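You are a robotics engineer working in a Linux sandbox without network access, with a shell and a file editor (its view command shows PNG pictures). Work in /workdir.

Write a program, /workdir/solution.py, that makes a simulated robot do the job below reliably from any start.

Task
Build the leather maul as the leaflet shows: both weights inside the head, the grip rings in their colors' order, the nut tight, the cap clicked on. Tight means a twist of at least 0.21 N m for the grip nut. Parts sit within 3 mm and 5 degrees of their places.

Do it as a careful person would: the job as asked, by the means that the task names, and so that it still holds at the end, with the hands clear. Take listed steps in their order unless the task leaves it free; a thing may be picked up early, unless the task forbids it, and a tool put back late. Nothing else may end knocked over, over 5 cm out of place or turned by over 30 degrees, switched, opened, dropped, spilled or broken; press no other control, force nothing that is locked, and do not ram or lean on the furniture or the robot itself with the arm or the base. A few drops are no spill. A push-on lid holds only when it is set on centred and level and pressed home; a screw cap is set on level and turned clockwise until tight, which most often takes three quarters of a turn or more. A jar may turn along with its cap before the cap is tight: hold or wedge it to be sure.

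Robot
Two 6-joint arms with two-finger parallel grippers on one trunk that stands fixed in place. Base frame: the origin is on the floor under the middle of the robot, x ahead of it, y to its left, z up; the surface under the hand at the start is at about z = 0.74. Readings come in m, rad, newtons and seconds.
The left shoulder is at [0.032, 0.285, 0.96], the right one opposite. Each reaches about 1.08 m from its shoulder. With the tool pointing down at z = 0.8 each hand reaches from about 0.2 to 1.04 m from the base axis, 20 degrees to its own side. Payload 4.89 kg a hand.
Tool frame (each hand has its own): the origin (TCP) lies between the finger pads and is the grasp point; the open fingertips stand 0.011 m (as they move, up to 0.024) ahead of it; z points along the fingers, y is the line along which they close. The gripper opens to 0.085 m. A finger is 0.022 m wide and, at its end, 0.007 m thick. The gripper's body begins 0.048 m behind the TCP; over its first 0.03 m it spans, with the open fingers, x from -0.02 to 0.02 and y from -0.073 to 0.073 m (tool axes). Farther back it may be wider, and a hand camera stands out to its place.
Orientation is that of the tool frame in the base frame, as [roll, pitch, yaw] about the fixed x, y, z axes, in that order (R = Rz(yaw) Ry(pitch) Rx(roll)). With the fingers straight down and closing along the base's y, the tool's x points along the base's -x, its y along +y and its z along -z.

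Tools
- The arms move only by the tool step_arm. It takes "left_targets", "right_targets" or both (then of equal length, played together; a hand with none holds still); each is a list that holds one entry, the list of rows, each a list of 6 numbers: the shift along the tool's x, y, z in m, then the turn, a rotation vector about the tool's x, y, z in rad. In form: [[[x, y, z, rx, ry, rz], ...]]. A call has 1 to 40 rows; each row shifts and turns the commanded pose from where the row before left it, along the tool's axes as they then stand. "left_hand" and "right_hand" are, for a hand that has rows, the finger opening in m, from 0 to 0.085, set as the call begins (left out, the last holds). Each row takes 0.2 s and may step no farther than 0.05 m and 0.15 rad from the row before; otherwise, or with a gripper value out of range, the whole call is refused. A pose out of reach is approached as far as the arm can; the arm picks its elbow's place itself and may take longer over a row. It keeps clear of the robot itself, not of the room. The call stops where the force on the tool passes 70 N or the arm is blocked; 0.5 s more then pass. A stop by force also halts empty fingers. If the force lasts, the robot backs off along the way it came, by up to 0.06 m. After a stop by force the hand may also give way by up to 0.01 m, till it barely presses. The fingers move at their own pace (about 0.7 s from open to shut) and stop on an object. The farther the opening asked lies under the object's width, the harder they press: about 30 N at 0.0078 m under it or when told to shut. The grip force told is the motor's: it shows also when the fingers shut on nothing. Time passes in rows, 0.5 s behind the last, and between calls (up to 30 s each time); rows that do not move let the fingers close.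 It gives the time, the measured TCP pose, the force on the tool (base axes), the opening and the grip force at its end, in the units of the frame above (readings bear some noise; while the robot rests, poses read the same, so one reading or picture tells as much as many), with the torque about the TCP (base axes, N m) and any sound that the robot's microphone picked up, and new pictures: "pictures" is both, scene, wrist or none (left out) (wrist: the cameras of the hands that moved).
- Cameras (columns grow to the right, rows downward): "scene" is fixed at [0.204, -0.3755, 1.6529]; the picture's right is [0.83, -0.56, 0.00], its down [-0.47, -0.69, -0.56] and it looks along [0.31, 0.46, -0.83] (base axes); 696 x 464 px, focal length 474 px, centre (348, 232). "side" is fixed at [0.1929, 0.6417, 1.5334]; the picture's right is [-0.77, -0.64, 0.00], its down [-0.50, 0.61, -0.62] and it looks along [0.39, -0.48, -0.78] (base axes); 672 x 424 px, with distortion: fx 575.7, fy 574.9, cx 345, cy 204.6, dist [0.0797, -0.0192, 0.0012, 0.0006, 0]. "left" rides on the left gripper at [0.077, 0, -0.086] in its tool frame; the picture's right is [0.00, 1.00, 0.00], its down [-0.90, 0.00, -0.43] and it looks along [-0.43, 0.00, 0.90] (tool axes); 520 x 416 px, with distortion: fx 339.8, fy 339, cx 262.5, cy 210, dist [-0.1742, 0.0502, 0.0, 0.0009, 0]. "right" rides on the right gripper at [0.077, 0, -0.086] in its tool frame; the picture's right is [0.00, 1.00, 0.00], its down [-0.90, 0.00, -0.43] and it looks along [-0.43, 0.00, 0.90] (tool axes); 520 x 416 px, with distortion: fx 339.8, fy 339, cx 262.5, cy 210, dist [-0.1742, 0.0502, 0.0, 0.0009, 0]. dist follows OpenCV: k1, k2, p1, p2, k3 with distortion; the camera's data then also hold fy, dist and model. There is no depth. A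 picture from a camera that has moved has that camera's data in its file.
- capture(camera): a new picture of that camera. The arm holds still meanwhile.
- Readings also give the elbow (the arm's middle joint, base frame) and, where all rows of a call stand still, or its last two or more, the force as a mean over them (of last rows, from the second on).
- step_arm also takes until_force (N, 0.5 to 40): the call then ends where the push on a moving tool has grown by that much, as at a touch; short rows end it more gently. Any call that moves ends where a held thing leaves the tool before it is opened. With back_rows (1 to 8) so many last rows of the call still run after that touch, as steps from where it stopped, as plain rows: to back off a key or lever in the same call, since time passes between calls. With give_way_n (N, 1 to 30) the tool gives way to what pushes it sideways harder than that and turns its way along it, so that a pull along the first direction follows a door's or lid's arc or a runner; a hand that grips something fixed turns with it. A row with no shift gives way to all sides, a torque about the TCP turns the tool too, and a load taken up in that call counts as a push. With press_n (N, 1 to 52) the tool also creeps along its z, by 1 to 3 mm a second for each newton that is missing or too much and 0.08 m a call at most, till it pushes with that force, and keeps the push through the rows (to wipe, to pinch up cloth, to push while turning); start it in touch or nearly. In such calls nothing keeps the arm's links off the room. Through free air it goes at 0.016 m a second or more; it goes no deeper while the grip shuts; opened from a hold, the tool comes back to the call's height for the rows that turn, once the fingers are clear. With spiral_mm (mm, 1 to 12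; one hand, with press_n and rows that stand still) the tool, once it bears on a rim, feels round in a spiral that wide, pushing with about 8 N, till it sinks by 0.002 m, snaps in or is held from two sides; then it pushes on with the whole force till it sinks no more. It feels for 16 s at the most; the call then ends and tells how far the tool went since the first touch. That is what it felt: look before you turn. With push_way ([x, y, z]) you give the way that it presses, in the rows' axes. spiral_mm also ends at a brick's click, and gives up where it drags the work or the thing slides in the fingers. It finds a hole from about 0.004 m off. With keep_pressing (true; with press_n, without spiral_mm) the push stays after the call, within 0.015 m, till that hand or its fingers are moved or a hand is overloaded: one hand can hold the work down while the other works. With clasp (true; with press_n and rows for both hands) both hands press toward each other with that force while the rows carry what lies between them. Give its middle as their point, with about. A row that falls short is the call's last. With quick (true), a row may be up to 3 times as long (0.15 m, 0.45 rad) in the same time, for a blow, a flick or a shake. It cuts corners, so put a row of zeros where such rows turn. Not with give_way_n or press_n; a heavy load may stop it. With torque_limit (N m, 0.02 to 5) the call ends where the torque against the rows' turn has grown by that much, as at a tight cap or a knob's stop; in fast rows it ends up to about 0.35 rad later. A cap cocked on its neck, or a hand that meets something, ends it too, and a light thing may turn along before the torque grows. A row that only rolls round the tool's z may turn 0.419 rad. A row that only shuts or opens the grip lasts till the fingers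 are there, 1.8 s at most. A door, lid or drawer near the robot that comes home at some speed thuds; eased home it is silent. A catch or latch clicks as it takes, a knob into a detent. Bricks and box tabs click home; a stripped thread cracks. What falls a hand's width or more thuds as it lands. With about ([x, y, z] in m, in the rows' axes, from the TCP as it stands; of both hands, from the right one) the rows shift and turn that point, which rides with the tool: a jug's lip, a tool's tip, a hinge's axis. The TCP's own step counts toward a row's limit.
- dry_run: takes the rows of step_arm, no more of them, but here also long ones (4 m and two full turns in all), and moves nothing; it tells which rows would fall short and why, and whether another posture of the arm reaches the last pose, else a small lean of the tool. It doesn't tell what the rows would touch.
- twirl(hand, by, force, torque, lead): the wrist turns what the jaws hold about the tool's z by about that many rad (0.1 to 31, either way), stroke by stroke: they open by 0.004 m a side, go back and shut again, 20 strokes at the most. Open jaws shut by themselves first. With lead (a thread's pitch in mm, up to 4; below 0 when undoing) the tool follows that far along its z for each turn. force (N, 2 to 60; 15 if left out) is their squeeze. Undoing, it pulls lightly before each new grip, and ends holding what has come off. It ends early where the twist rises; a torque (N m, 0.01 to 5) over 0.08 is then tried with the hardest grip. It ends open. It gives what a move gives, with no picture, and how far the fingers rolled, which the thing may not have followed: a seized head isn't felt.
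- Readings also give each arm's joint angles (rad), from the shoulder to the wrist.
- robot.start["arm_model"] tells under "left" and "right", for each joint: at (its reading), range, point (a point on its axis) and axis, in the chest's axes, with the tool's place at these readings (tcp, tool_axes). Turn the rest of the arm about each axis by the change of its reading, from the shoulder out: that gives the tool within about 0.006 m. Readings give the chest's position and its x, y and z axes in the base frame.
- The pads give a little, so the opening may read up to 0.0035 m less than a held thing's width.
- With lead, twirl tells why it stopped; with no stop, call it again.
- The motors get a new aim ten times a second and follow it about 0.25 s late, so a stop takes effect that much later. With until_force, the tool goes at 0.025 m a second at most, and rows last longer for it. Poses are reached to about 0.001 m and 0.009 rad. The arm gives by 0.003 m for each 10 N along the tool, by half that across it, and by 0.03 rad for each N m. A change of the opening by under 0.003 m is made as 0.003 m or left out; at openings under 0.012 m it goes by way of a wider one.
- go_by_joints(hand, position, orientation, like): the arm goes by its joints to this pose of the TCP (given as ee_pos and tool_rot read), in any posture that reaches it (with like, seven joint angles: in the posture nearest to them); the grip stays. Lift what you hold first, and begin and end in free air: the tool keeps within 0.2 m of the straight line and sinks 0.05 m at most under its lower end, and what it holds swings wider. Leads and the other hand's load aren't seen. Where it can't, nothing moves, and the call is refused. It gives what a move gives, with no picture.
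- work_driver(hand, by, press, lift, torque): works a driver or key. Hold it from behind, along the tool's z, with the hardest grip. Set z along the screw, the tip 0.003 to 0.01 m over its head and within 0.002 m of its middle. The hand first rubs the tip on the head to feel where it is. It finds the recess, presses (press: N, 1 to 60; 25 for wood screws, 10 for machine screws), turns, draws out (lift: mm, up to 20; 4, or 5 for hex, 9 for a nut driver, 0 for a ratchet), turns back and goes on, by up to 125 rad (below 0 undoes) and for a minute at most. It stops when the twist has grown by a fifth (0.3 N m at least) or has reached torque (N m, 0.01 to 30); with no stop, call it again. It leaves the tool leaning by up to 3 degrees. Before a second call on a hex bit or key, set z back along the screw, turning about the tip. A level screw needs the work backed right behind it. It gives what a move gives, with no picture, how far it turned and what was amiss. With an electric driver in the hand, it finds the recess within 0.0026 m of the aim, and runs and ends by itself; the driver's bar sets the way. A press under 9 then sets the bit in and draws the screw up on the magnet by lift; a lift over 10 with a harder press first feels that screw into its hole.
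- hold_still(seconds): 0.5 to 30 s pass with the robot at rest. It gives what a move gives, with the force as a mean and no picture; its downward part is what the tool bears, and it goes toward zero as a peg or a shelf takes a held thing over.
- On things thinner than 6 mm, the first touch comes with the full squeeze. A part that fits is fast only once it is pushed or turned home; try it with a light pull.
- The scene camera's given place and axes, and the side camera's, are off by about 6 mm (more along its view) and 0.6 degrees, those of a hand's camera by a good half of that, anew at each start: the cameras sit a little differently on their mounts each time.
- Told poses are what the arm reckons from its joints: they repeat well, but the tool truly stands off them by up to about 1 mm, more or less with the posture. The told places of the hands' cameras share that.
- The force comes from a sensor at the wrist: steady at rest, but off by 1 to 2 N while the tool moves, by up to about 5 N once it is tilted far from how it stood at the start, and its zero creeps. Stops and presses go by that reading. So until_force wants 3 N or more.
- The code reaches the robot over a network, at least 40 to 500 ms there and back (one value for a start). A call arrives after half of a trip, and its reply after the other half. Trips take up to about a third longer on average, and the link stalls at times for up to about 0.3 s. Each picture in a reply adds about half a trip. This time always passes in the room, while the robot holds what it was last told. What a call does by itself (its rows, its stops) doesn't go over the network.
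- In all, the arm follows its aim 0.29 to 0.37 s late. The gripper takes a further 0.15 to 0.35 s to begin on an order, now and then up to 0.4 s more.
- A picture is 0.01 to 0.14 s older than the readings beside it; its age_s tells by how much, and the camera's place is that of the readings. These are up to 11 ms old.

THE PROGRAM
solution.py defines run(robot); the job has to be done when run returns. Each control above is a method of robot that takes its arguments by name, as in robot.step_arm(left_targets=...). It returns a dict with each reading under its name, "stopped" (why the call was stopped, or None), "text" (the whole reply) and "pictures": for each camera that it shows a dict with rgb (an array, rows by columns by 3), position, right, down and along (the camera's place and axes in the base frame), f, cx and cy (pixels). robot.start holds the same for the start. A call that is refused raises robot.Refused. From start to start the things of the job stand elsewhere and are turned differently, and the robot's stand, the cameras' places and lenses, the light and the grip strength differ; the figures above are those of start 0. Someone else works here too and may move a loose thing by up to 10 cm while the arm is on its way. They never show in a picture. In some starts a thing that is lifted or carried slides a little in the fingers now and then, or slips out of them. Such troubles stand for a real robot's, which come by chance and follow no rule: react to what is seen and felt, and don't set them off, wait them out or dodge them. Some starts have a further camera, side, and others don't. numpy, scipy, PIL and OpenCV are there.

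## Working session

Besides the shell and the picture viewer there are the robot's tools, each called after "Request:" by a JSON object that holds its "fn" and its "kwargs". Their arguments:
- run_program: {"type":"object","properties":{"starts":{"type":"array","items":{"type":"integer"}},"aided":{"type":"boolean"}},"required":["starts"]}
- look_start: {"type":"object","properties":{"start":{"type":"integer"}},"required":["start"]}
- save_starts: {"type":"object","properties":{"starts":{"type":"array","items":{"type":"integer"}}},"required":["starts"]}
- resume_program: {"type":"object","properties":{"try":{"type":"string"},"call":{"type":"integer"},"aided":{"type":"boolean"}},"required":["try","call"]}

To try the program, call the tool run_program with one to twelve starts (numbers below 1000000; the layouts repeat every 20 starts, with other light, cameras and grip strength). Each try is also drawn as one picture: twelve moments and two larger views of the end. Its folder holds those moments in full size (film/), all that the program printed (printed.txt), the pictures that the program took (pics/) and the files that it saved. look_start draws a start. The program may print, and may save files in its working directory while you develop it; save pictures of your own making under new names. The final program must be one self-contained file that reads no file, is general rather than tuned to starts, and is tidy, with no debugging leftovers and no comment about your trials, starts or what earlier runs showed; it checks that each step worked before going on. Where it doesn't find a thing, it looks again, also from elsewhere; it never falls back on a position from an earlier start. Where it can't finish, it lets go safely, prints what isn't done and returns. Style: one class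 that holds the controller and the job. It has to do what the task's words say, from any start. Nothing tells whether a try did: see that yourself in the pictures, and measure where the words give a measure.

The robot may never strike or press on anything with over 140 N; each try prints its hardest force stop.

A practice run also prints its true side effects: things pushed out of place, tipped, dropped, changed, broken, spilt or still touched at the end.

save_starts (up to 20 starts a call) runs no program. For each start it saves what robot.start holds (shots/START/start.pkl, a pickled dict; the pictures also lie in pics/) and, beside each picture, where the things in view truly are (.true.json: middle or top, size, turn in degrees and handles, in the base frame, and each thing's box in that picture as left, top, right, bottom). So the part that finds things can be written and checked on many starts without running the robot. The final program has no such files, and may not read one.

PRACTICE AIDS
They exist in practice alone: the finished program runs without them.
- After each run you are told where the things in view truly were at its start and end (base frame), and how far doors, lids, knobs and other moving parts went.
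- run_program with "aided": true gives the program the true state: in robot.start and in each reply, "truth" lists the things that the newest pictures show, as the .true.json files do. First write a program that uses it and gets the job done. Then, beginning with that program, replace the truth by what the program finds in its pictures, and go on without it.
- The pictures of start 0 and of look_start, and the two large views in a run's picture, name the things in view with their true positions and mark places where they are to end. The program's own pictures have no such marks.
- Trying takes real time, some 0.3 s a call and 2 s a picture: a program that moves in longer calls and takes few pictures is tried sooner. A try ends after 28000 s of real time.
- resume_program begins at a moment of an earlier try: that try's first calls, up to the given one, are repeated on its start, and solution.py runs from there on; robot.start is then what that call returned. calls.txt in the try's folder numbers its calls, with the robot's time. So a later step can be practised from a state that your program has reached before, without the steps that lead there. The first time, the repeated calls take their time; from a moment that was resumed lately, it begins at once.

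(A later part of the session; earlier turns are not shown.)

Request:
{"fn": "run_program", "kwargs": {"starts": [305,307,308,309,310,311,314,315,316,317,318,319], "aided": false}}

```text
start 305: the program ran to its end; ended at 1091 s after 348 calls; force stops 0; side effects: none; picture: runs/028_start305/film.png
truly, at the start (base frame, m): maul core middle [0.596, -0.092, 0.863], turned 170.0 degrees; maul weight middle [0.577, -0.008, 0.762], turned -7.0 degrees; maul weight middle [0.574, 0.168, 0.762], turned 63.0 degrees; maul head middle [0.606, 0.311, 0.782], turned 75.0 degrees; brass collar middle [0.698, -0.062, 0.757], turned 93.0 degrees; black grip ring middle [0.67, 0.101, 0.759], turned 124.0 degrees; brown grip ring middle [0.573, -0.427, 0.759], turned 131.0 degrees; cream grip ring middle [0.763, -0.288, 0.759], turned 135.0 degrees; red grip ring middle [0.522, -0.209, 0.755], turned -50.0 degrees; red grip ring middle [0.712, -0.441, 0.759], turned -83.0 degrees; cream grip ring middle [0.62, -0.268, 0.759], turned -83.0 degrees; brown grip ring middle [0.827, 0.029, 0.759], turned -81.0 degrees; black grip ring middle [0.628, -0.354, 0.759], turned 83.0 degrees; pommel disc middle [0.729, 0.004, 0.757], turned -115.0 degrees; grip nut middle [0.696, -0.179, 0.759], turned -81.0 degrees; end cap middle [0.746, -0.115, 0.76], turned 122.0 degrees
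truly, at the end (base frame, m): maul core middle [0.597, -0.092, 0.863], turned 169.0 degrees; maul weight middle [0.597, -0.092, 0.79], turned 7.0 degrees; maul weight middle [0.597, -0.092, 0.77], turned 108.0 degrees; maul head middle [0.597, -0.092, 0.79], turned 120.0 degrees; brass collar middle [0.597, -0.092, 0.825], turned 92.0 degrees; black grip ring middle [0.597, -0.092, 0.837], turned 139.0 degrees; brown grip ring middle [0.597, -0.092, 0.85], turned 70.0 degrees; cream grip ring middle [0.597, -0.092, 0.904], turned 134.0 degrees; red grip ring middle [0.597, -0.092, 0.89], turned -91.0 degrees; red grip ring middle [0.597, -0.092, 0.877], turned -88.0 degrees; cream grip ring middle [0.597, -0.092, 0.864], turned -88.0 degrees; brown grip ring middle [0.597, -0.092, 0.917], turned -98.0 degrees; black grip ring middle [0.597, -0.092, 0.931], turned 82.0 degrees; pommel disc middle [0.597, -0.092, 0.943], turned -116.0 degrees; grip nut middle [0.597, -0.092, 0.955], turned -124.0 degrees; end cap middle [0.597, -0.092, 0.973], turned 122.0 degrees

start 307: the program ran to its end; ended at 1212 s after 366 calls; force stops 0; side effects: none; picture: runs/028_start307/film.png
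truly, at the start (base frame, m): maul core middle [0.44, -0.143, 0.756], turned -102.0 degrees; maul weight middle [0.656, 0.102, 0.762], turned -136.0 degrees; maul weight middle [0.642, 0.216, 0.762], turned -90.0 degrees; maul head middle [0.726, 0.355, 0.782], turned 97.0 degrees; brass collar middle [0.756, -0.026, 0.757], turned -88.0 degrees; black grip ring middle [0.816, 0.148, 0.759], turned -149.0 degrees; brown grip ring middle [0.644, -0.262, 0.759], turned 123.0 degrees; cream grip ring middle [0.789, -0.376, 0.759], turned -127.0 degrees; red grip ring middle [0.597, 0.121, 0.759], turned -79.0 degrees; red grip ring middle [0.814, -0.284, 0.759], turned 17.0 degrees; cream grip ring middle [0.68, -0.056, 0.759], turned -158.0 degrees; brown grip ring middle [0.866, -0.172, 0.759], turned -47.0 degrees; black grip ring middle [0.698, -0.401, 0.759], turned 151.0 degrees; pommel disc middle [0.722, 0.051, 0.757], turned -156.0 degrees; grip nut middle [0.738, 0.199, 0.759], turned -138.0 degrees; end cap middle [0.812, -0.12, 0.76], turned 129.0 degrees
truly, at the end (base frame, m): maul core middle [0.718, -0.163, 0.863], turned -104.0 degrees; maul weight middle [0.719, -0.163, 0.77], turned -106.0 degrees; maul weight middle [0.719, -0.163, 0.79], turned -44.0 degrees; maul head middle [0.718, -0.163, 0.79], turned 123.0 degrees; brass collar middle [0.719, -0.163, 0.825], turned -103.0 degrees; black grip ring middle [0.719, -0.163, 0.931], turned -119.0 degrees; brown grip ring middle [0.719, -0.163, 0.85], turned 108.0 degrees; cream grip ring middle [0.719, -0.163, 0.864], turned -137.0 degrees; red grip ring middle [0.719, -0.163, 0.891], turned -94.0 degrees; red grip ring middle [0.719, -0.163, 0.877], turned 20.0 degrees; cream grip ring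 middle [0.719, -0.163, 0.904], turned -150.0 degrees; brown grip ring middle [0.719, -0.163, 0.917], turned -47.0 degrees; black grip ring middle [0.719, -0.163, 0.837], turned -150.0 degrees; pommel disc middle [0.719, -0.163, 0.943], turned -157.0 degrees; grip nut middle [0.718, -0.163, 0.955], turned -132.0 degrees; end cap middle [0.718, -0.163, 0.973], turned 144.0 degrees

start 308: the program ran to its end; ended at 1148 s after 353 calls; force stops 0; side effects: none; picture: runs/028_start308/film.png
truly, at the start (base frame, m): maul core middle [0.514, 0.086, 0.863], turned 104.0 degrees; maul weight middle [0.54, 0.232, 0.762], turned 36.0 degrees; maul weight middle [0.598, 0.283, 0.762], turned -172.0 degrees; maul head middle [0.541, 0.395, 0.782], turned 71.0 degrees; brass collar middle [0.777, 0.172, 0.757], turned -170.0 degrees; black grip ring middle [0.672, 0.027, 0.759], turned -20.0 degrees; brown grip ring middle [0.551, -0.157, 0.759], turned -113.0 degrees; cream grip ring middle [0.735, -0.161, 0.759], turned -68.0 degrees; red grip ring middle [0.522, 0.012, 0.759], turned 76.0 degrees; red grip ring middle [0.727, -0.293, 0.759], turned 177.0 degrees; cream grip ring middle [0.509, -0.096, 0.759], turned 84.0 degrees; brown grip ring middle [0.706, 0.14, 0.759], turned 179.0 degrees; black grip ring middle [0.515, -0.272, 0.759], turned 13.0 degrees; pommel disc middle [0.623, 0.143, 0.757], turned -99.0 degrees; grip nut middle [0.773, 0.252, 0.759], turned -159.0 degrees; end cap middle [0.759, 0.074, 0.76], turned 144.0 degrees
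truly, at the end (base frame, m): maul core middle [0.516, 0.088, 0.863], turned 103.0 degrees; maul weight middle [0.517, 0.088, 0.77], turned 19.0 degrees; maul weight middle [0.516, 0.088, 0.79], turned -161.0 degrees; maul head middle [0.516, 0.088, 0.79], turned 96.0 degrees; brass collar middle [0.516, 0.088, 0.825], turned 143.0 degrees; black grip ring middle [0.516, 0.089, 0.931], turned -21.0 degrees; brown grip ring middle [0.517, 0.088, 0.917], turned -115.0 degrees; cream grip ring middle [0.517, 0.088, 0.863], turned -75.0 degrees; red grip ring middle [0.516, 0.089, 0.89], turned 90.0 degrees; red grip ring middle [0.517, 0.088, 0.877], turned 174.0 degrees; cream grip ring middle [0.517, 0.088, 0.904], turned 84.0 degrees; brown grip ring middle [0.516, 0.088, 0.85], turned 146.0 degrees; black grip ring middle [0.516, 0.089, 0.837], turned -18.0 degrees; pommel disc middle [0.517, 0.088, 0.943], turned -102.0 degrees; grip nut middle [0.516, 0.088, 0.955], turned 97.0 degrees; end cap middle [0.516, 0.088, 0.973], turned 143.0 degrees

start 309: the program ran to its end; ended at 1104 s after 335 calls; force stops 0; side effects: none; picture: runs/028_start309/film.png
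truly, at the start (base frame, m): maul core middle [0.591, -0.048, 0.863], turned 134.0 degrees; maul weight middle [0.563, 0.063, 0.762], turned -37.0 degrees; maul weight middle [0.6, 0.269, 0.762], turned 6.0 degrees; maul head middle [0.619, 0.381, 0.782], turned -33.0 degrees; brass collar middle [0.719, 0.086, 0.757], turned -35.0 degrees; black grip ring middle [0.635, 0.135, 0.759], turned 111.0 degrees; brown grip ring middle [0.678, -0.284, 0.759], turned -83.0 degrees; cream grip ring middle [0.73, -0.27, 0.759], turned -176.0 degrees; red grip ring middle [0.564, 0.162, 0.759], turned 81.0 degrees; red grip ring middle [0.76, -0.325, 0.759], turned -115.0 degrees; cream grip ring middle [0.539, -0.139, 0.759], turned 144.0 degrees; brown grip ring middle [0.7, -0.036, 0.759], turned 84.0 degrees; black grip ring middle [0.662, -0.363, 0.759], turned -13.0 degrees; pommel disc middle [0.824, 0.073, 0.757], turned -113.0 degrees; grip nut middle [0.699, 0.22, 0.759], turned -19.0 degrees; end cap middle [0.823, 0.182, 0.76], turned 85.0 degrees
truly, at the end (base frame, m): maul core middle [0.594, -0.049, 0.863], turned 136.0 degrees; maul weight middle [0.594, -0.048, 0.77], turned -63.0 degrees; maul weight middle [0.594, -0.049, 0.79], turned 52.0 degrees; maul head middle [0.594, -0.049, 0.79], turned 11.0 degrees; brass collar middle [0.593, -0.049, 0.825], turned -57.0 degrees; black grip ring middle [0.594, -0.049, 0.931], turned 110.0 degrees; brown grip ring middle [0.593, -0.048, 0.85], turned -54.0 degrees; cream grip ring middle [0.594, -0.048, 0.864], turned -171.0 degrees; red grip ring middle [0.594, -0.049, 0.891], turned 76.0 degrees; red grip ring middle [0.594, -0.048, 0.877], turned -124.0 degrees; cream grip ring middle [0.594, -0.049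, 0.904], turned 141.0 degrees; brown grip ring middle [0.594, -0.048, 0.917], turned 84.0 degrees; black grip ring middle [0.593, -0.049, 0.837], turned -33.0 degrees; pommel disc middle [0.594, -0.048, 0.943], turned -173.0 degrees; grip nut middle [0.594, -0.049, 0.955], turned -64.0 degrees; end cap middle [0.594, -0.049, 0.973], turned 64.0 degrees

start 310: the program ran to its end; ended at 979 s after 316 calls; force stops 0; side effects: none; picture: runs/028_start310/film.png
truly, at the start (base frame, m): maul core middle [0.489, 0.178, 0.863], turned 165.0 degrees; maul weight middle [0.554, -0.027, 0.762], turned 11.0 degrees; maul weight middle [0.492, 0.244, 0.762], turned -8.0 degrees; maul head middle [0.602, 0.299, 0.782], turned 25.0 degrees; brass collar middle [0.734, 0.081, 0.757], turned -55.0 degrees; black grip ring middle [0.767, -0.063, 0.759], turned 76.0 degrees; brown grip ring middle [0.528, -0.275, 0.759], turned 76.0 degrees; cream grip ring middle [0.693, -0.26, 0.759], turned -78.0 degrees; red grip ring middle [0.585, -0.075, 0.759], turned -90.0 degrees; red grip ring middle [0.755, -0.219, 0.759], turned 63.0 degrees; cream grip ring middle [0.543, -0.141, 0.759], turned 18.0 degrees; brown grip ring middle [0.663, -0.168, 0.759], turned 14.0 degrees; black grip ring middle [0.535, -0.215, 0.759], turned 5.0 degrees; pommel disc middle [0.6, 0.173, 0.757], turned 74.0 degrees; grip nut middle [0.671, 0.097, 0.759], turned -173.0 degrees; end cap middle [0.739, 0.009, 0.76], turned -151.0 degrees
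truly, at the end (base frame, m): maul core middle [0.49, 0.178, 0.863], turned 167.0 degrees; maul weight middle [0.49, 0.178, 0.79], turned -3.0 degrees; maul weight middle [0.49, 0.177, 0.77], turned -24.0 degrees; maul head middle [0.49, 0.177, 0.79], turned 45.0 degrees; brass collar middle [0.49, 0.178, 0.825], turned -25.0 degrees; black grip ring middle [0.49, 0.178, 0.931], turned 76.0 degrees; brown grip ring middle [0.49, 0.178, 0.85], turned -28.0 degrees; cream grip ring middle [0.49, 0.178, 0.864], turned -78.0 degrees; red grip ring middle [0.49, 0.178, 0.877], turned -89.0 degrees; red grip ring middle [0.49, 0.178, 0.891], turned 65.0 degrees; cream grip ring middle [0.49, 0.177, 0.904], turned 16.0 degrees; brown grip ring middle [0.49, 0.178, 0.917], turned 16.0 degrees; black grip ring middle [0.49, 0.178, 0.837], turned 80.0 degrees; pommel disc middle [0.49, 0.178, 0.943], turned 76.0 degrees; grip nut middle [0.49, 0.178, 0.955], turned 150.0 degrees; end cap middle [0.49, 0.178, 0.973], turned -150.0 degrees

start 311: the program ran to its end; ended at 993 s after 317 calls; force stops 0; side effects: none; picture: runs/028_start311/film.png
truly, at the start (base frame, m): maul core middle [0.578, -0.165, 0.863], turned 18.0 degrees; maul weight middle [0.499, 0.094, 0.762], turned 90.0 degrees; maul weight middle [0.551, 0.134, 0.762], turned -173.0 degrees; maul head middle [0.529, 0.249, 0.782], turned 155.0 degrees; brass collar middle [0.753, -0.08, 0.757], turned -54.0 degrees; black grip ring middle [0.758, 0.012, 0.759], turned -72.0 degrees; brown grip ring middle [0.581, -0.434, 0.759], turned -3.0 degrees; cream grip ring middle [0.742, -0.424, 0.759], turned -8.0 degrees; red grip ring middle [0.491, -0.167, 0.759], turned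 9.0 degrees; red grip ring middle [0.679, -0.315, 0.759], turned 151.0 degrees; cream grip ring middle [0.577, -0.058, 0.759], turned -92.0 degrees; brown grip ring middle [0.781, -0.151, 0.759], turned 157.0 degrees; black grip ring middle [0.491, -0.316, 0.759], turned -12.0 degrees; pommel disc middle [0.703, 0.114, 0.757], turned 64.0 degrees; grip nut middle [0.724, -0.192, 0.759], turned 5.0 degrees; end cap middle [0.702, 0.021, 0.76], turned -16.0 degrees
truly, at the end (base frame, m): maul core middle [0.579, -0.164, 0.863], turned 18.0 degrees; maul weight middle [0.58, -0.164, 0.77], turned -165.0 degrees; maul weight middle [0.579, -0.164, 0.79], turned -157.0 degrees; maul head middle [0.579, -0.164, 0.79], turned -175.0 degrees; brass collar middle [0.579, -0.164, 0.825], turned -27.0 degrees; black grip ring middle [0.579, -0.164, 0.837], turned -41.0 degrees; brown grip ring middle [0.579, -0.164, 0.85], turned -48.0 degrees; cream grip ring middle [0.579, -0.164, 0.864], turned -4.0 degrees; red grip ring middle [0.579, -0.164, 0.891], turned 30.0 degrees; red grip ring middle [0.579, -0.164, 0.877], turned 144.0 degrees; cream grip ring middle [0.579, -0.164, 0.904], turned -73.0 degrees; brown grip ring middle [0.579, -0.164, 0.917], turned 158.0 degrees; black grip ring middle [0.579, -0.164, 0.931], turned -13.0 degrees; pommel disc middle [0.579, -0.164, 0.943], turned 65.0 degrees; grip nut middle [0.579, -0.164, 0.955], turned -32.0 degrees; end cap middle [0.579, -0.164, 0.973], turned -32.0 degrees

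start 314: the program ran to its end; ended at 1170 s after 351 calls; force stops 0; side effects: none; picture: runs/028_start314/film.png
truly, at the start (base frame, m): maul core middle [0.56, 0.024, 0.863], turned -54.0 degrees; maul weight middle [0.604, 0.095, 0.762], turned 79.0 degrees; maul weight middle [0.503, 0.212, 0.754], turned 93.0 degrees; maul head middle [0.557, 0.298, 0.782], turned -173.0 degrees; brass collar middle [0.764, 0.125, 0.757], turned 117.0 degrees; black grip ring middle [0.691, 0.063, 0.759], turned -40.0 degrees; brown grip ring middle [0.626, -0.332, 0.759], turned -90.0 degrees; cream grip ring middle [0.764, -0.239, 0.759], turned 154.0 degrees; red grip ring middle [0.624, 0.159, 0.759], turned 39.0 degrees; red grip ring middle [0.744, -0.392, 0.759], turned -77.0 degrees; cream grip ring middle [0.606, -0.184, 0.759], turned -11.0 degrees; brown grip ring middle [0.758, -0.172, 0.759], turned -10.0 degrees; black grip ring middle [0.641, -0.413, 0.759], turned -59.0 degrees; pommel disc middle [0.814, 0.188, 0.757], turned 6.0 degrees; grip nut middle [0.705, 0.002, 0.759], turned -6.0 degrees; end cap middle [0.753, -0.047, 0.76], turned 89.0 degrees
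truly, at the end (base frame, m): maul core middle [0.563, 0.027, 0.863], turned -55.0 degrees; maul weight middle [0.563, 0.027, 0.77], turned 64.0 degrees; maul weight middle [0.563, 0.027, 0.79], turned -101.0 degrees; maul head middle [0.563, 0.027, 0.79], turned -144.0 degrees; brass collar middle [0.563, 0.027, 0.825], turned 86.0 degrees; black grip ring middle [0.563, 0.027, 0.931], turned -42.0 degrees; brown grip ring middle [0.563, 0.027, 0.85], turned -91.0 degrees; cream grip ring middle [0.563, 0.027, 0.904], turned 154.0 degrees; red grip ring middle [0.563, 0.027, 0.89], turned 41.0 degrees; red grip ring middle [0.563, 0.027, 0.877], turned -73.0 degrees; cream grip ring middle [0.563, 0.027, 0.864], turned -11.0 degrees; brown grip ring middle [0.563, 0.027, 0.917], turned -12.0 degrees; black grip ring middle [0.563, 0.027, 0.837], turned -91.0 degrees; pommel disc middle [0.563, 0.027, 0.943], turned 4.0 degrees; grip nut middle [0.563, 0.027, 0.955], turned -76.0 degrees; end cap middle [0.563, 0.027, 0.973], turned 104.0 degrees

start 315: the program ran to its end; ended at 1223 s after 386 calls; force stops 0; side effects: none; picture: runs/028_start315/film.png
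truly, at the start (base frame, m): maul core middle [0.604, 0.175, 0.863], turned 115.0 degrees; maul weight middle [0.56, 0.056, 0.762], turned -168.0 degrees; maul weight middle [0.625, 0.295, 0.762], turned -90.0 degrees; maul head middle [0.571, 0.445, 0.782], turned 126.0 degrees; brass collar middle [0.716, 0.206, 0.757], turned 11.0 degrees; black grip ring middle [0.809, -0.122, 0.759], turned 59.0 degrees; brown grip ring middle [0.579, -0.208, 0.759], turned -180.0 degrees; cream grip ring middle [0.718, -0.141, 0.759], turned -16.0 degrees; red grip ring middle [0.631, 0.02, 0.759], turned -27.0 degrees; red grip ring middle [0.799, -0.204, 0.759], turned -161.0 degrees; cream grip ring middle [0.522, -0.109, 0.755], turned -50.0 degrees; brown grip ring middle [0.832, 0.176, 0.759], turned 127.0 degrees; black grip ring middle [0.597, -0.259, 0.759], turned 167.0 degrees; pommel disc middle [0.729, 0.107, 0.757], turned 104.0 degrees; grip nut middle [0.677, 0.306, 0.759], turned -172.0 degrees; end cap middle [0.779, 0.014, 0.76], turned -158.0 degrees
truly, at the end (base frame, m): maul core middle [0.605, 0.175, 0.863], turned 114.0 degrees; maul weight middle [0.605, 0.174, 0.77], turned -109.0 degrees; maul weight middle [0.605, 0.174, 0.79], turned -135.0 degrees; maul head middle [0.605, 0.174, 0.79], turned 126.0 degrees; brass collar middle [0.605, 0.175, 0.825], turned -3.0 degrees; black grip ring middle [0.809, -0.122, 0.759], turned 59.0 degrees; brown grip ring middle [0.605, 0.175, 0.85], turned 150.0 degrees; cream grip ring middle [0.605, 0.175, 0.864], turned 0.0 degrees; red grip ring middle [0.631, 0.02, 0.759], turned -27.0 degrees; red grip ring middle [0.799, -0.204, 0.759], turned -162.0 degrees; cream grip ring middle [0.605, 0.175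, 0.877], turned -76.0 degrees; brown grip ring middle [0.832, 0.176, 0.759], turned 127.0 degrees; black grip ring middle [0.605, 0.174, 0.837], turned 128.0 degrees; pommel disc middle [0.729, 0.107, 0.757], turned 104.0 degrees; grip nut middle [0.677, 0.306, 0.759], turned -173.0 degrees; end cap middle [0.779, 0.014, 0.76], turned -158.0 degrees
Not finished: the cream ring is not to be found. Still to do: cream ring, red ring, red ring, cream ring, brown ring, black ring, pommel, nut, cap, tightening the nut.

start 316: the program ran to its end; ended at 990 s after 320 calls; force stops 0; side effects: none; picture: runs/028_start316/film.png
truly, at the start (base frame, m): maul core middle [0.577, -0.091, 0.863], turned -81.0 degrees; maul weight middle [0.563, 0.064, 0.762], turned 177.0 degrees; maul weight middle [0.609, 0.096, 0.762], turned -169.0 degrees; maul head middle [0.681, 0.261, 0.782], turned 12.0 degrees; brass collar middle [0.687, 0.001, 0.757], turned -163.0 degrees; black grip ring middle [0.76, -0.081, 0.759], turned 54.0 degrees; brown grip ring middle [0.579, -0.409, 0.759], turned -163.0 degrees; cream grip ring middle [0.763, -0.395, 0.759], turned -62.0 degrees; red grip ring middle [0.591, -0.195, 0.759], turned 47.0 degrees; red grip ring middle [0.737, -0.337, 0.759], turned -114.0 degrees; cream grip ring middle [0.581, -0.304, 0.759], turned 123.0 degrees; brown grip ring middle [0.823, -0.073, 0.759], turned 107.0 degrees; black grip ring middle [0.593, -0.499, 0.759], turned 69.0 degrees; pommel disc middle [0.71, 0.105, 0.757], turned -90.0 degrees; grip nut middle [0.716, -0.173, 0.759], turned 99.0 degrees; end cap middle [0.802, 0.084, 0.76], turned -157.0 degrees
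truly, at the end (base frame, m): maul core middle [0.578, -0.091, 0.863], turned -81.0 degrees; maul weight middle [0.579, -0.091, 0.77], turned 162.0 degrees; maul weight middle [0.578, -0.091, 0.79], turned -153.0 degrees; maul head middle [0.578, -0.091, 0.79], turned 42.0 degrees; brass collar middle [0.578, -0.091, 0.825], turned -164.0 degrees; black grip ring middle [0.579, -0.091, 0.837], turned 24.0 degrees; brown grip ring middle [0.578, -0.091, 0.917], turned -163.0 degrees; cream grip ring middle [0.578, -0.091, 0.864], turned -63.0 degrees; red grip ring middle [0.578, -0.091, 0.877], turned 57.0 degrees; red grip ring middle [0.578, -0.091, 0.891], turned -113.0 degrees; cream grip ring middle [0.578, -0.091, 0.904], turned 124.0 degrees; brown grip ring middle [0.578, -0.091, 0.85], turned 62.0 degrees; black grip ring middle [0.578, -0.091, 0.931], turned 70.0 degrees; pommel disc middle [0.578, -0.091, 0.943], turned -90.0 degrees; grip nut middle [0.578, -0.091, 0.955], turned 62.0 degrees; end cap middle [0.578, -0.091, 0.973], turned -157.0 degrees

start 317: the program ran to its end; ended at 1258 s after 371 calls; force stops 0; side effects: none; picture: runs/028_start317/film.png
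truly, at the start (base frame, m): maul core middle [0.533, -0.003, 0.863], turned -146.0 degrees; maul weight middle [0.52, -0.123, 0.762], turned -75.0 degrees; maul weight middle [0.552, 0.139, 0.762], turned -169.0 degrees; maul head middle [0.506, 0.238, 0.782], turned -144.0 degrees; brass collar middle [0.746, -0.145, 0.757], turned 124.0 degrees; black grip ring middle [0.741, 0.049, 0.759], turned 63.0 degrees; brown grip ring middle [0.558, -0.356, 0.759], turned 99.0 degrees; cream grip ring middle [0.657, -0.452, 0.759], turned -74.0 degrees; red grip ring middle [0.496, 0.111, 0.759], turned -112.0 degrees; red grip ring middle [0.659, -0.396, 0.759], turned -3.0 degrees; cream grip ring middle [0.497, -0.21, 0.759], turned 5.0 degrees; brown grip ring middle [0.762, -0.214, 0.759], turned 102.0 degrees; black grip ring middle [0.524, -0.304, 0.759], turned 0.0 degrees; pommel disc middle [0.674, -0.157, 0.757], turned -142.0 degrees; grip nut middle [0.619, 0.106, 0.759], turned -160.0 degrees; end cap middle [0.62, 0.033, 0.76], turned -120.0 degrees
truly, at the end (base frame, m): maul core middle [0.532, -0.003, 0.863], turned -146.0 degrees; maul weight middle [0.532, -0.003, 0.79], turned -106.0 degrees; maul weight middle [0.532, -0.003, 0.77], turned -125.0 degrees; maul head middle [0.532, -0.003, 0.79], turned -100.0 degrees; brass collar middle [0.532, -0.003, 0.825], turned 76.0 degrees; black grip ring middle [0.532, -0.002, 0.931], turned 62.0 degrees; brown grip ring middle [0.532, -0.003, 0.85], turned 9.0 degrees; cream grip ring middle [0.533, -0.003, 0.864], turned -46.0 degrees; red grip ring middle [0.533, -0.002, 0.891], turned -113.0 degrees; red grip ring middle [0.533, -0.002, 0.877], turned 1.0 degrees; cream grip ring middle [0.532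, -0.002, 0.904], turned 5.0 degrees; brown grip ring middle [0.533, -0.002, 0.917], turned 101.0 degrees; black grip ring middle [0.532, -0.002, 0.837], turned 43.0 degrees; pommel disc middle [0.533, -0.002, 0.943], turned -144.0 degrees; grip nut middle [0.532, -0.003, 0.955], turned 153.0 degrees; end cap middle [0.532, -0.003, 0.973], turned -119.0 degrees

start 318: the program ran to its end; ended at 1214 s after 417 calls; force stops 0; side effects: none; picture: runs/028_start318/film.png
truly, at the start (base frame, m): maul core middle [0.536, -0.052, 0.863], turned -14.0 degrees; maul weight middle [0.526, 0.121, 0.762], turned -131.0 degrees; maul weight middle [0.506, 0.18, 0.762], turned 1.0 degrees; maul head middle [0.613, 0.307, 0.782], turned -33.0 degrees; brass collar middle [0.685, 0.114, 0.757], turned 76.0 degrees; black grip ring middle [0.703, -0.231, 0.759], turned 4.0 degrees; brown grip ring middle [0.5, -0.365, 0.759], turned -81.0 degrees; cream grip ring middle [0.759, -0.294, 0.759], turned -63.0 degrees; red grip ring middle [0.561, -0.126, 0.759], turned 77.0 degrees; red grip ring middle [0.693, -0.334, 0.759], turned -112.0 degrees; cream grip ring middle [0.491, -0.233, 0.759], turned 136.0 degrees; brown grip ring middle [0.644, -0.082, 0.759], turned 10.0 degrees; black grip ring middle [0.498, -0.3, 0.759], turned 34.0 degrees; pommel disc middle [0.611, 0.088, 0.757], turned -138.0 degrees; grip nut middle [0.742, -0.104, 0.759], turned -175.0 degrees; end cap middle [0.764, 0.126, 0.76], turned 2.0 degrees
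truly, at the end (base frame, m): maul core middle [0.539, -0.048, 0.863], turned -14.0 degrees; maul weight middle [0.539, -0.048, 0.77], turned -87.0 degrees; maul weight middle [0.539, -0.048, 0.79], turned 30.0 degrees; maul head middle [0.539, -0.048, 0.79], turned -18.0 degrees; brass collar middle [0.539, -0.048, 0.825], turned 45.0 degrees; black grip ring middle [0.539, -0.048, 0.837], turned 19.0 degrees; brown grip ring middle [0.539, -0.048, 0.85], turned -108.0 degrees; cream grip ring middle [0.539, -0.048, 0.864], turned -55.0 degrees; red grip ring middle [0.539, -0.048, 0.891], turned 86.0 degrees; red grip ring middle [0.539, -0.049, 0.877], turned -108.0 degrees; cream grip ring middle [0.539, -0.048, 0.904], turned 134.0 degrees; brown grip ring middle [0.539, -0.048, 0.917], turned 15.0 degrees; black grip ring middle [0.539, -0.048, 0.931], turned 42.0 degrees; pommel disc middle [0.539, -0.048, 0.943], turned -136.0 degrees; grip nut middle [0.539, -0.048, 0.955], turned -146.0 degrees; end cap middle [0.539, -0.048, 0.973], turned 1.0 degrees

start 319: the program ran to its end; ended at 1102 s after 349 calls; force stops 0; side effects: none; picture: runs/028_start319/film.png
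truly, at the start (base frame, m): maul core middle [0.639, -0.052, 0.863], turned -90.0 degrees; maul weight middle [0.605, 0.161, 0.762], turned 87.0 degrees; maul weight middle [0.685, 0.209, 0.762], turned -37.0 degrees; maul head middle [0.613, 0.318, 0.782], turned 14.0 degrees; brass collar middle [0.767, -0.089, 0.757], turned -175.0 degrees; black grip ring middle [0.877, 0.025, 0.759], turned -14.0 degrees; brown grip ring middle [0.582, -0.317, 0.759], turned -63.0 degrees; cream grip ring middle [0.786, -0.344, 0.759], turned 88.0 degrees; red grip ring middle [0.656, -0.136, 0.759], turned 85.0 degrees; red grip ring middle [0.788, -0.263, 0.759], turned -153.0 degrees; cream grip ring middle [0.587, -0.151, 0.759], turned 121.0 degrees; brown grip ring middle [0.807, -0.003, 0.759], turned 87.0 degrees; black grip ring middle [0.712, -0.289, 0.759], turned -72.0 degrees; pommel disc middle [0.703, 0.062, 0.757], turned 53.0 degrees; grip nut middle [0.867, 0.12, 0.759], turned -38.0 degrees; end cap middle [0.885, -0.026, 0.76], turned 131.0 degrees
truly, at the end (base frame, m): maul core middle [0.642, -0.053, 0.863], turned -90.0 degrees; maul weight middle [0.641, -0.054, 0.77], turned 147.0 degrees; maul weight middle [0.642, -0.054, 0.79], turned -6.0 degrees; maul head middle [0.642, -0.054, 0.79], turned 45.0 degrees; brass collar middle [0.642, -0.054, 0.825], turned -160.0 degrees; black grip ring middle [0.642, -0.054, 0.837], turned 31.0 degrees; brown grip ring middle [0.642, -0.054, 0.917], turned -64.0 degrees; cream grip ring middle [0.642, -0.054, 0.864], turned 99.0 degrees; red grip ring middle [0.642, -0.054, 0.89], turned 91.0 degrees; red grip ring middle [0.642, -0.054, 0.877], turned -145.0 degrees; cream grip ring middle [0.642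, -0.054, 0.904], turned 138.0 degrees; brown grip ring middle [0.642, -0.054, 0.85], turned 121.0 degrees; black grip ring middle [0.642, -0.054, 0.931], turned -90.0 degrees; pommel disc middle [0.642, -0.054, 0.943], turned 53.0 degrees; grip nut middle [0.642, -0.053, 0.955], turned -41.0 degrees; end cap middle [0.642, -0.053, 0.973], turned 86.0 degrees
```

View /workdir/runs/028_start315/film.png

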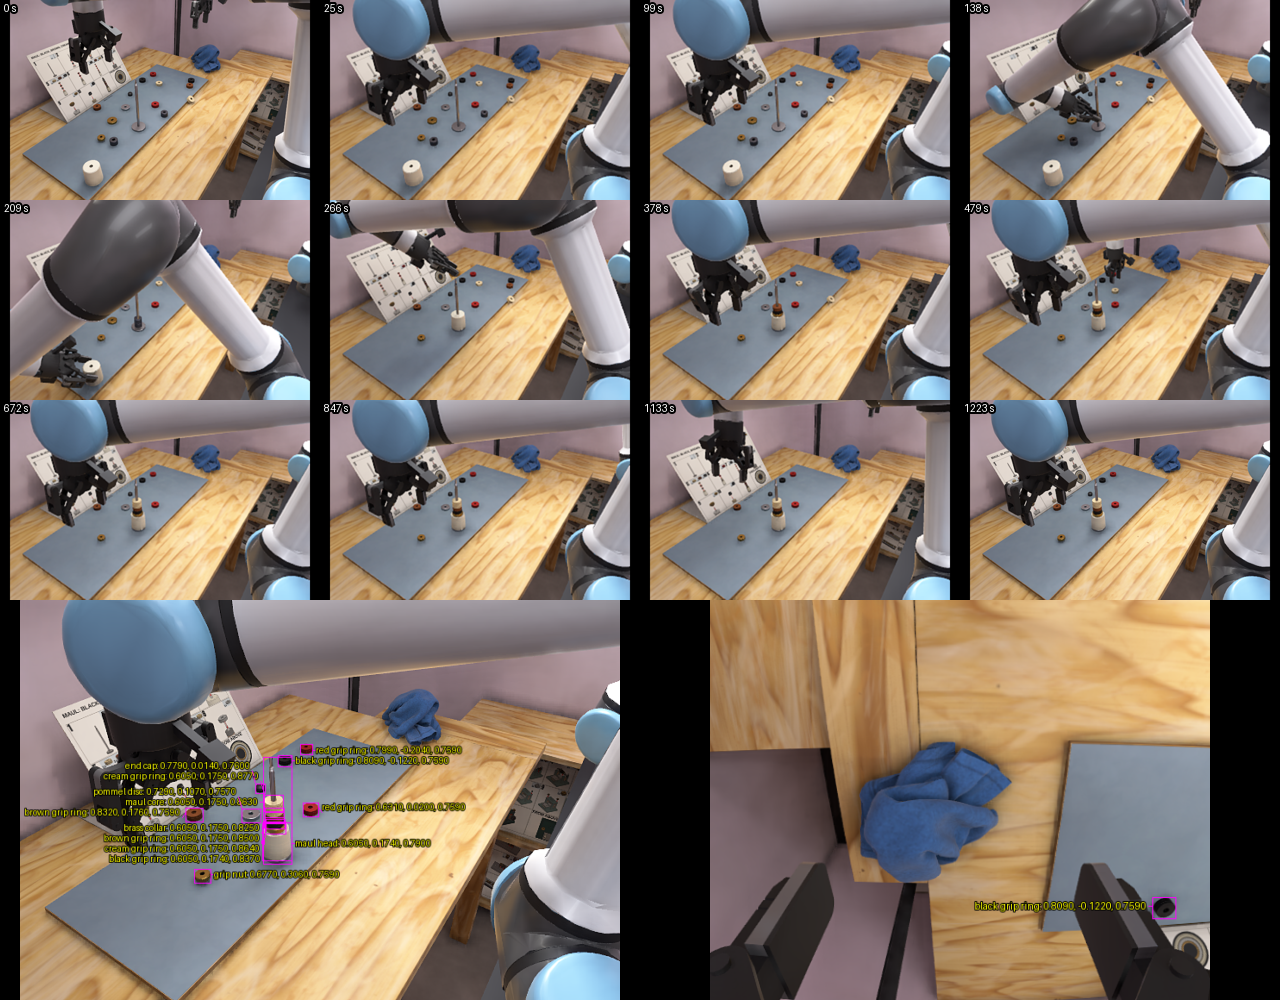

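```bash
cd /workdir/runs/028_start315 && ls && ls pics | wc -l && cut -c1-200 calls.txt | sed -n 125,260p
```

```text
calls.txt
film
film.png
pics
printed.txt
solution.py
284
125 394.0 s step_arm
126 395.8 s step_arm
127 399.7 s step_arm
128 400.6 s step_arm
129 402.4 s step_arm
130 406.8 s step_arm
131 408.7 s step_arm
132 410.3 s step_arm
133 411.8 s step_arm
134 416.4 s step_arm
135 423.1 s step_arm
136 431.7 s step_arm
137 432.7 s step_arm
138 436.2 s step_arm
139 437.2 s step_arm
140 438.7 s step_arm
141 441.1 s step_arm
142 444.8 s step_arm
143 453.7 s step_arm
144 456.0 s step_arm
145 457.8 s step_arm
146 459.4 s step_arm
147 461.4 s step_arm
148 464.2 s step_arm
149 469.9 s step_arm
150 479.3 s step_arm
151 480.3 s step_arm
152 484.2 s step_arm
153 485.2 s step_arm
154 486.6 s step_arm
155 489.0 s step_arm
156 492.9 s step_arm
157 493.9 s step_arm
158 495.4 s step_arm
159 499.6 s step_arm
160 500.6 s step_arm
161 502.4 s step_arm
162 503.8 s step_arm
163 504.8 s step_arm
164 505.8 s step_arm
165 507.2 s step_arm
166 512.7 s step_arm
167 514.5 s step_arm
168 515.7 s step_arm
169 517.5 s step_arm
170 518.9 s step_arm
171 520.6 s step_arm
172 521.6 s step_arm
173 526.1 s step_arm
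174 529.2 s step_arm
175 531.0 s step_arm
176 535.1 s step_arm
177 536.2 s step_arm
178 544.5 s step_arm
179 551.9 s step_arm
180 553.8 s step_arm
181 558.3 s step_arm
182 560.8 s step_arm
183 561.8 s step_arm
184 565.6 s step_arm
185 566.6 s step_arm
186 576.6 s step_arm
187 577.6 s step_arm
188 579.4 s step_arm
189 580.4 s step_arm
190 583.6 s step_arm
191 584.6 s step_arm
192 588.0 s step_arm
193 589.0 s step_arm
194 592.2 s step_arm
195 596.1 s step_arm
196 597.9 s step_arm
197 599.5 s step_arm
198 600.5 s step_arm
199 603.9 s step_arm
200 604.9 s step_arm
201 608.1 s step_arm
202 609.1 s step_arm
203 632.2 s step_arm
204 633.1 s step_arm
205 635.7 s step_arm
206 636.7 s step_arm
207 639.5 s step_arm
208 640.5 s step_arm
209 643.8 s step_arm
210 646.8 s step_arm
211 647.9 s step_arm
212 650.5 s step_arm
213 651.5 s step_arm
214 654.2 s step_arm
215 655.2 s step_arm
216 672.3 s step_arm
217 676.0 s step_arm
218 677.0 s step_arm
219 680.7 s step_arm
220 683.8 s step_arm
221 684.8 s step_arm
222 686.8 s step_arm
223 687.7 s step_arm
224 691.0 s step_arm
225 692.0 s step_arm
226 695.5 s step_arm
227 696.5 s step_arm
228 699.7 s step_arm
229 702.9 s step_arm
230 703.9 s step_arm
231 705.9 s step_arm
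232 706.9 s step_arm
233 710.4 s step_arm
234 711.4 s step_arm
235 714.6 s step_arm
236 715.6 s step_arm
237 735.9 s step_arm
238 736.9 s step_arm
239 739.6 s step_arm
240 740.6 s step_arm
241 743.3 s step_arm
242 744.3 s step_arm
243 747.6 s step_arm
244 750.6 s step_arm
245 751.6 s step_arm
246 754.2 s step_arm
247 755.1 s step_arm
248 757.8 s step_arm
249 758.9 s step_arm
250 776.7 s step_arm
251 781.0 s step_arm
252 782.8 s step_arm
253 786.5 s step_arm
254 789.6 s step_arm
255 790.6 s step_arm
256 793.1 s step_arm
257 794.9 s step_arm
258 798.2 s step_arm
259 799.2 s step_arm
260 802.6 s step_arm
```

```bash
cd /workdir && cat dev/off.py; cat dev/wrap.py; cat dev/tests.py | head -60; ls dev
```

```text
"""offline harness: saved pictures -> views"""
import json,glob,os,sys,types,numpy as np,cv2
from scipy.spatial.transform import Rotation as Rot
np.set_printoptions(precision=2,suppress=True,linewidth=170)
def module(parts=None):
    fs=parts or sorted(glob.glob('/workdir/dev/p[0-9]_*.py'))
    src=''.join(open(f).read() for f in fs)
    open('/workdir/tmp/built.py','w').write(src)
    M=types.ModuleType('built'); exec(compile(src,'/workdir/tmp/built.py','exec'),M.__dict__); return M
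S=module()
def kind(name):
    return {'maul core':'core','maul weight':'weight','maul head':'head','brass collar':'collar','pommel disc':'pommel','grip nut':'nut','end cap':'cap'}.get(name,name.replace(' grip',''))
def builder():
    m=S.MaulBuilder.__new__(S.MaulBuilder); m.mount={}; m.board_tint={}; m.sightings=[]; m.state={}; m.eye={h:np.array([0.077,0,-0.086]) for h in S.HANDS}; m.tight=False; m.nut_height=S.THREAD_TOP; m.built=0; m.parts=[]; m.core=None; m.stack=[]
    m.board=types.SimpleNamespace(top=0.752); return m
CAM=np.array([[0,1,0],[-np.cos(np.radians(25.4)),0,-np.sin(np.radians(25.4))],[-np.sin(np.radians(25.4)),0,np.cos(np.radians(25.4))]]).T
def shots(run):
    if os.path.exists(run+'/shots.json'):
        sh=json.load(open(run+'/shots.json'))
        for i,x in enumerate(sh): x['file']=f'{run}/shot{i:03d}.png'; x['i']=i
        return sh
    out=[]
    n=int(run.split('start')[-1])%20; th={}
    for f in glob.glob(f'/workdir/shots/{n}/pics/*.true.json'):
        for t in json.load(open(f))['things']: th[(t['name'],tuple(t['centre']))]=t
    for i,f in enumerate(sorted(glob.glob(run+'/pics/*.png'))):
        if '/000_' in f: continue
        c=json.load(open(f[:-4]+'.json')); A=np.array([c['right'],c['down'],c['along']]).T@CAM.T
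        out.append(dict(tag='survey',hand=f[:-4].split('_')[-1],cam=c,file=f,i=i,opening=0.085,rot=list(Rot.from_matrix(A).as_euler('xyz')),truth=list(th.values()),n=0))
    return out
def view(m,x):
    A=Rot.from_euler('xyz',x['rot']).as_matrix(); h=x['hand']
    m.state[h+'_tool_rot']=x['rot']; m.state[h+'_ee_pos']=np.array(x['cam']['position'])-A@[0.077,0,-0.086]
    m.state[h+'_opening']=x['opening']
    m.state['pictures']={h:{**x['cam'],'rgb':cv2.imread(x['file'])[...,::-1]}}; v=m.view_of(h); v.shot=x; v.tool=m.tool(h); return v
def truth(m,x):
    out=[]
    for t in x['truth']:
        k=kind(t['name'])
        if k in S.HEIGHT:
            p=m.part(k,np.array(t['centre'])-[0,0,S.HEIGHT[k]/2]); p.tilt=t['tilt']
            if abs(p.base[2]-0.752)<0.0012: p.base[2]=0.752
            out.append(p)
    return out
def draw(m,v,groups,scale=3,crop=None,others=(),gamma=0.7):
    im=(255*(np.clip(cv2.imread(v.shot['file']) if hasattr(v,'shot') else v.image[...,::-1],0,255)/255.)**gamma).astype(np.uint8)
    im=cv2.resize(im,None,fx=scale,fy=scale,interpolation=cv2.INTER_CUBIC)
    im[cv2.resize(v.free,None,fx=scale,fy=scale,interpolation=0)==0,0]=140
    for g in groups:
        o=m.outline(v,g,others)
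        for p,w in zip(o.pixels,o.weights):
            cv2.circle(im,tuple(int(a) for a in np.round((p+0.5)*scale-0.5)),0 if scale<4 else 1,(0,255,0) if w>0.9 else (255,255,0),-1)
    if crop: im=im[crop[1]*scale:crop[3]*scale,crop[0]*scale:crop[2]*scale]
    return im
def true_view(m,run,x):
    import pickle
    global MOUNTS
    if 'MOUNTS' not in globals(): MOUNTS=pickle.load(open('/workdir/tmp/mounts.pkl','rb'))
    m.mount={h:MOUNTS[run][h][0] for h in S.HANDS}
    v=view(m,x); b=MOUNTS[run][x['hand']][1]; v.place=v.place+b; v.tool=(v.tool[0]+b,v.tool[1]); return v
def R(n,k='010'): return f'/workdir/runs/{k}_start{n}'
def twists(shift=(),turn=()):
    return [np.r_[s,0,0,0] for s in shift]+[np.r_[0,0,0,t] for t in turn]
def load(run,call):
    """builder and view as they were at a look of a dev run"""
    import pickle
    d=pickle.load(open(f'{run}/v{call:03d}.pkl','rb')); m=builder(); h=d.pop('hand'); cam=d.pop('cam'); m.__dict__.update(d); m.lost_near=None
    m.robot=types.SimpleNamespace(start=pickle.load(open(sorted(glob.glob(run+'/c*.pkl'))[0],'rb'))['start']) if glob.glob(run+'/c*.pkl') else None
    f=[x for x in sorted(glob.glob(run+'/pics/*.png')) if '/000_' not in x][calls(run).index(call)-len(calls(run))]
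    m.state['pictures']={h:{**cam,'rgb':cv2.imread(f)[...,::-1]}}; v=m.view_of(h); v.shot={'file':f}
    return m,v
def calls(run): return [int(f[-7:-4]) for f in sorted(glob.glob(run+'/v*.pkl'))]
def run_dir(k,n): return f'/workdir/runs/{k:03d}_start{n}'


# ---- development wrapper
import pickle, time, traceback, os
np.set_printoptions(precision=4, suppress=True, linewidth=200)
def _kind(name):
    return {'maul core':'core','maul weight':'weight','maul head':'head','brass collar':'collar','pommel disc':'pommel','grip nut':'nut','end cap':'cap'}.get(name,name.replace(' grip',''))
CORES={0: [0.495, -0.071], 1: [0.511, 0.051], 2: [0.63, -0.118], 3: [0.605, 0.075], 4: [0.632, -0.011], 5: [0.596, -0.092], 6: [0.583, 0.134], 7: [0.44, -0.143], 8: [0.514, 0.086], 9: [0.591, -0.048], 10: [0.489, 0.178], 11: [0.578, -0.165], 12: [0.711, 0.061], 13: [0.621, 0.032], 14: [0.56, 0.024], 15: [0.604, 0.175], 16: [0.577, -0.091], 17: [0.533, -0.003], 18: [0.536, -0.052], 19: [0.639, -0.052]}
class Dev(MaulBuilder):
    def __init__(m, robot):
        m.f=open('log.txt','w'); m.calls=0; m.truth=None; m.events=[]
        super().__init__(robot)
    def log(m,*a): print(f"[{m.calls} {m.state.get('time',0):.0f}s]",*a,file=m.f,flush=True)
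    def event(m,t): m.events.append(f'{m.calls}:{t}'); m.log('!!',t)
    def extra(m):
        return ' | '.join(l for l in m.state['text'].split('\n') if not l.startswith(('left_','right_','chest','time','left joints','right joints','stops so')) and l)[:200]
    def command(m,hand,rows,opening=None,**o):
        r=super().command(hand,rows,opening,**o); m.calls+=1; s=m.state
        if 'pictures' in o: m.truth=s.get('truth')
        else: m.log('   ',hand[0],len(rows),o or '',m.pose(hand),'F',s[hand+'_force'],'tq',s[hand+'_wrist_torque'][2],'op',s[hand+'_opening'],s[hand+'_finger_force'],m.extra())
        if 'heard' in s['text'] and 'press_n' not in o: m.event(m.extra())
        return r
    def look(m,hand):
        v=super().look(hand); v.call=m.calls
        pickle.dump(dict(hand=hand,state={k:x for k,x in m.state.items() if k!='pictures'},cam={k:x for k,x in m.state['pictures'][hand].items() if k!='rgb'},**m.snapshot()),open(f'v{m.calls:03d}.pkl','wb'))
        return v
    def snapshot(m): return {k:getattr(m,k) for k in('eye','mount','board','core','parts','held','built','tight','nut_height','board_tint')}
    def err(m,p):
        c=p.base+p.axis*HEIGHT[p.kind]/2
        T=[t for t in m.truth or [] if _kind(t['name'])==p.kind]
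        if not T: return ''
        t=min(T,key=lambda t:np.linalg.norm(t['centre']-c))
        return f"err {(1000*(c-t['centre'])).round(1)} tilt {np.degrees(np.arccos(min(1,p.axis[2]))):.1f}/{t['tilt']}"
    def take_stock(m,views,wanted):
        t=time.process_time(); old=m.bodies(); r=super().take_stock(views,wanted)
        for p in [*m.parts,*m.maul()[:1]]:
            if not any(p is q for q in old): p.rating=m.rating(views,p,m.bodies(p)) or 0
        m.log('stock',len(views),'views',round(time.process_time()-t),'s missing',r,[f'{p.kind} {p.base.round(3)} {p.axis.round(2)} {p.rating:.2f}' for p in m.bodies() if hasattr(p,'rating') and not any(p is q for q in old) and (len(wanted)<5 or p.rating<0.6 or p.axis[2]<0.99)]); return r
    def feel_board(m): super().feel_board(); m.log('board top',m.board.top,m.board.centre,m.board.half); m.events.append(f'top {m.board.top:.4f}')
    def review(m,view,target=None):
        old=list(m.parts); r=super().review(view,target)
        gone=[p.kind for p in old if not any(p is q for q in m.parts)]
        if gone: m.event(f'gone {gone}')
        if target is not None: m.log('review',target.kind,m.rating([view],target,m.bodies(target)),m.err(target))
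        return r
    def fit_held(m,view,held):
        h,s=super().fit_held(view,held); m.log('held',f'{s:.2f}','slid',(1000*(h.base-held.base)).round(1),m.err(m.in_base(h,*view.tool))); return h,s
    def fit_maul(m,view,others=(),more=0):
        b=m.core.base; r=super().fit_maul(view,others,more); m.log('maul',r,f'{m.score(view,m.maul(more),[*m.parts,*others]):.2f}','moved',(1000*(m.core.base-b)).round(1),m.err(m.core))
        if not r: m.event('no maul')
        return r
    def lower(m,hand,yaw,height,aside=0.0):
        r=super().lower(hand,yaw,height,aside); m.log('lower met',r and round(1000*(r-height),1),'aim',round(height,4))
        if r and r>height+0.004: m.event(f'jam {ORDER[m.built]} at {r:.3f}')
        return r
    def rod_in_sight(m,hand):
        r=super().rod_in_sight(hand)
        if not r: m.event('rod not in sight')
        return r
    def height_on_rod(m,view,kind,low,high):
        h,s=super().height_on_rod(view,kind,low,high); m.log('seat',kind,f'{s:.2f}',round(1000*(h-m.seat(m.built)),1),round(h,4),m.err(m.part(kind,m.on_rod(h)))); return h,s
    def pull_tight(m,hand):
        c=m.calls; r=super().pull_tight(hand); m.event(f'pull {r:.2f}/{m.calls-c}'); return r
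    def search(m): m.event(f'search {m.missing()}'); return super().search()
    def set_down(m,hand): m.event('set down '+m.held[hand].kind); return super().set_down(hand)
    def let_go(m):
        import sys; m.event('TROUBLE '+str(sys.exc_info()[1])); return super().let_go()
    def add_next(m):
        pickle.dump({**m.snapshot(),'start':{k:x for k,x in m.robot.start.items() if k in('arm_model','chest axes','chest position')}},open(f'c{m.calls:03d}.pkl','wb')); return super().add_next()
    def tighten(m):
        pickle.dump({**m.snapshot(),'start':{k:x for k,x in m.robot.start.items() if k in('arm_model','chest axes','chest position')}},open(f'c{m.calls:03d}.pkl','wb')); m.log('===== tighten'); return super().tighten()
    def survey(m):
        super().survey(); m.layout=min(CORES,key=lambda n:np.linalg.norm(CORES[n]-m.core.base[:2])) if m.core is not None and m.core.axis[2]>0.9 else 7
        m.todo=list(TESTS.get(m.layout,[]))
    todo=[]
    def due(m,what):
        if (what,m.built) in m.todo: m.todo.remove((what,m.built)); m.event(f'TEST {what} {ORDER[m.built]}'); return True
    def misplace(m): m.core.base=m.core.base+[0.05,-0.06,0]
    def lose(m,hand): m.set_opening(hand,m.opening(hand)+0.012); m.set_opening(hand,0.0); m.check_hold(hand)
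    def aim(m,hand):
        if m.due('before'): m.misplace()
        r=super().aim(hand)
        if m.due('after'): m.misplace()
        if m.due('drop'): m.lose(hand)
        if m.due('tip'):
            m.feel(hand,[m.holding(m.held[hand],m.on_rod(HEIGHT['core']+z),r[0][3]) for z in (0.03,0.005,-0.006)]); m.lose(hand)
        return r
    def pick(m,part,hand,way):
        m.log('===== pick',part.kind,hand,np.degrees(way[-1][3:]).round(),part.base,part.axis); super().pick(part,hand,way)
        if m.due('carry'): m.rise(hand); m.go(hand,[m.shifted(m.pose(hand),0.4*np.r_[(m.core.base-part.base)[:2],0])]); m.lose(hand)
    def plan_hold(m):
        if m.due('hold'): m.misplace()
        return super().plan_hold()
    def turn_over(m,k,times):
        m.event(f'TURN {k} {times}'); p=next(p for p in m.parts if p.kind==k)
        rev=lambda h: m.part(h.kind,h.base+HEIGHT[h.kind]*h.axis,-h.axis)
        for i in range(times):
            place=m.plan_stand_up if i else m.plan_set_down
            plan=m.plan_pick(p,(45,-45),lambda hand,held,o,s: place(hand,rev(held),o,s))
            if not plan: m.event('no test plan'); return
            m.pick(p,*plan); m.held[plan[0]]=rev(m.held[plan[0]]); m.set_down(plan[0])
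            p=m.parts[-1]=rev(m.parts[-1])
        return p
    def take_step(m):
        again=False
        for w,k in list(m.todo):
            if w in('lay','flip','fool'):
                m.todo.remove((w,k)); p=m.turn_over(k,1+(w!='lay')); again|=w=='lay'
                if w=='fool' and p: m.parts[-1]=m.turned_over(p)
                if w=='flip' and p: m.forget(p); m.lost_near=p.base
        if again:
            views=m.look_round(m.board_outlooks()); m.map_out(views)
            m.event('odd '+str([f'{p.kind}{p.axis.round(1)}{p.rating:.2f}' for p in m.parts if p.axis[2]<0.99])+str(m.missing()))
        if m.built>=STOP.get(getattr(m,'layout',None),99): raise KeyboardInterrupt
        return super().take_step()
class Proxy:
    def __init__(s,r): s.r=r; s.start=r.start; s.Refused=r.Refused; s.step_arm=r.step_arm; s.hold_still=r.hold_still
    def twirl(s,**k):
        try: st=s.m.state=s.r.twirl(**k)
        except s.Refused as e: s.m.event('twirl refused '+str(e)); s.m.calls+=1; raise
        s.m.calls+=1; s.m.log('twirl',k,s.m.pose(k['hand']),st[k['hand']+'_wrist_torque'],s.m.extra()); return st
def run(robot):
    p=Proxy(robot)
    if RESUME:
        d=pickle.load(open(RESUME,'rb')); p.start={**robot.start,**d.pop('start'),'pictures':{h:{'position':np.zeros(3)} for h in HANDS}}
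    m=p.m=Dev(p)
    if RESUME:
        m.__dict__.update(d); m.survey=lambda:None; m.calibrate=lambda h:None; m.calls=int(RESUME[-7:-4])
    try: m.build()
    except KeyboardInterrupt: pass
    except Exception:
        m.log(traceback.format_exc()); print('CRASH',traceback.format_exc()[-300:])
    print('built',m.built,'tight',m.tight,'t',round(m.state['time']),'cpu',round(time.process_time()),'; '.join(m.events)[:900])
STOP={8:3,1:3}
TESTS={8:[('fool','head')],9:[('fool','cap')],10:[('fool','nut')],13:[('flip','nut')],6:[('lay','red ring'),('lay','black ring'),('lay','cream ring')],
11:[('flip','cap')],1:[('flip','head')],16:[('lay','nut'),('lay','weight'),('lay','brown ring')]}
aided1.py
aided2.py
aided_full.py
base.py
cam.py
e1.py
e2.py
e3.py
e4.py
fake.py
final_A.py
final_B.py
final_C.py
lint.py
mk.sh
mont.py
nutx.py
off.py
p0_head.py
p1_motion.py
p2_vision.py
p3_find.py
p4_look.py
p5_plan.py
p6_job.py
tests.py
wrap.py
```

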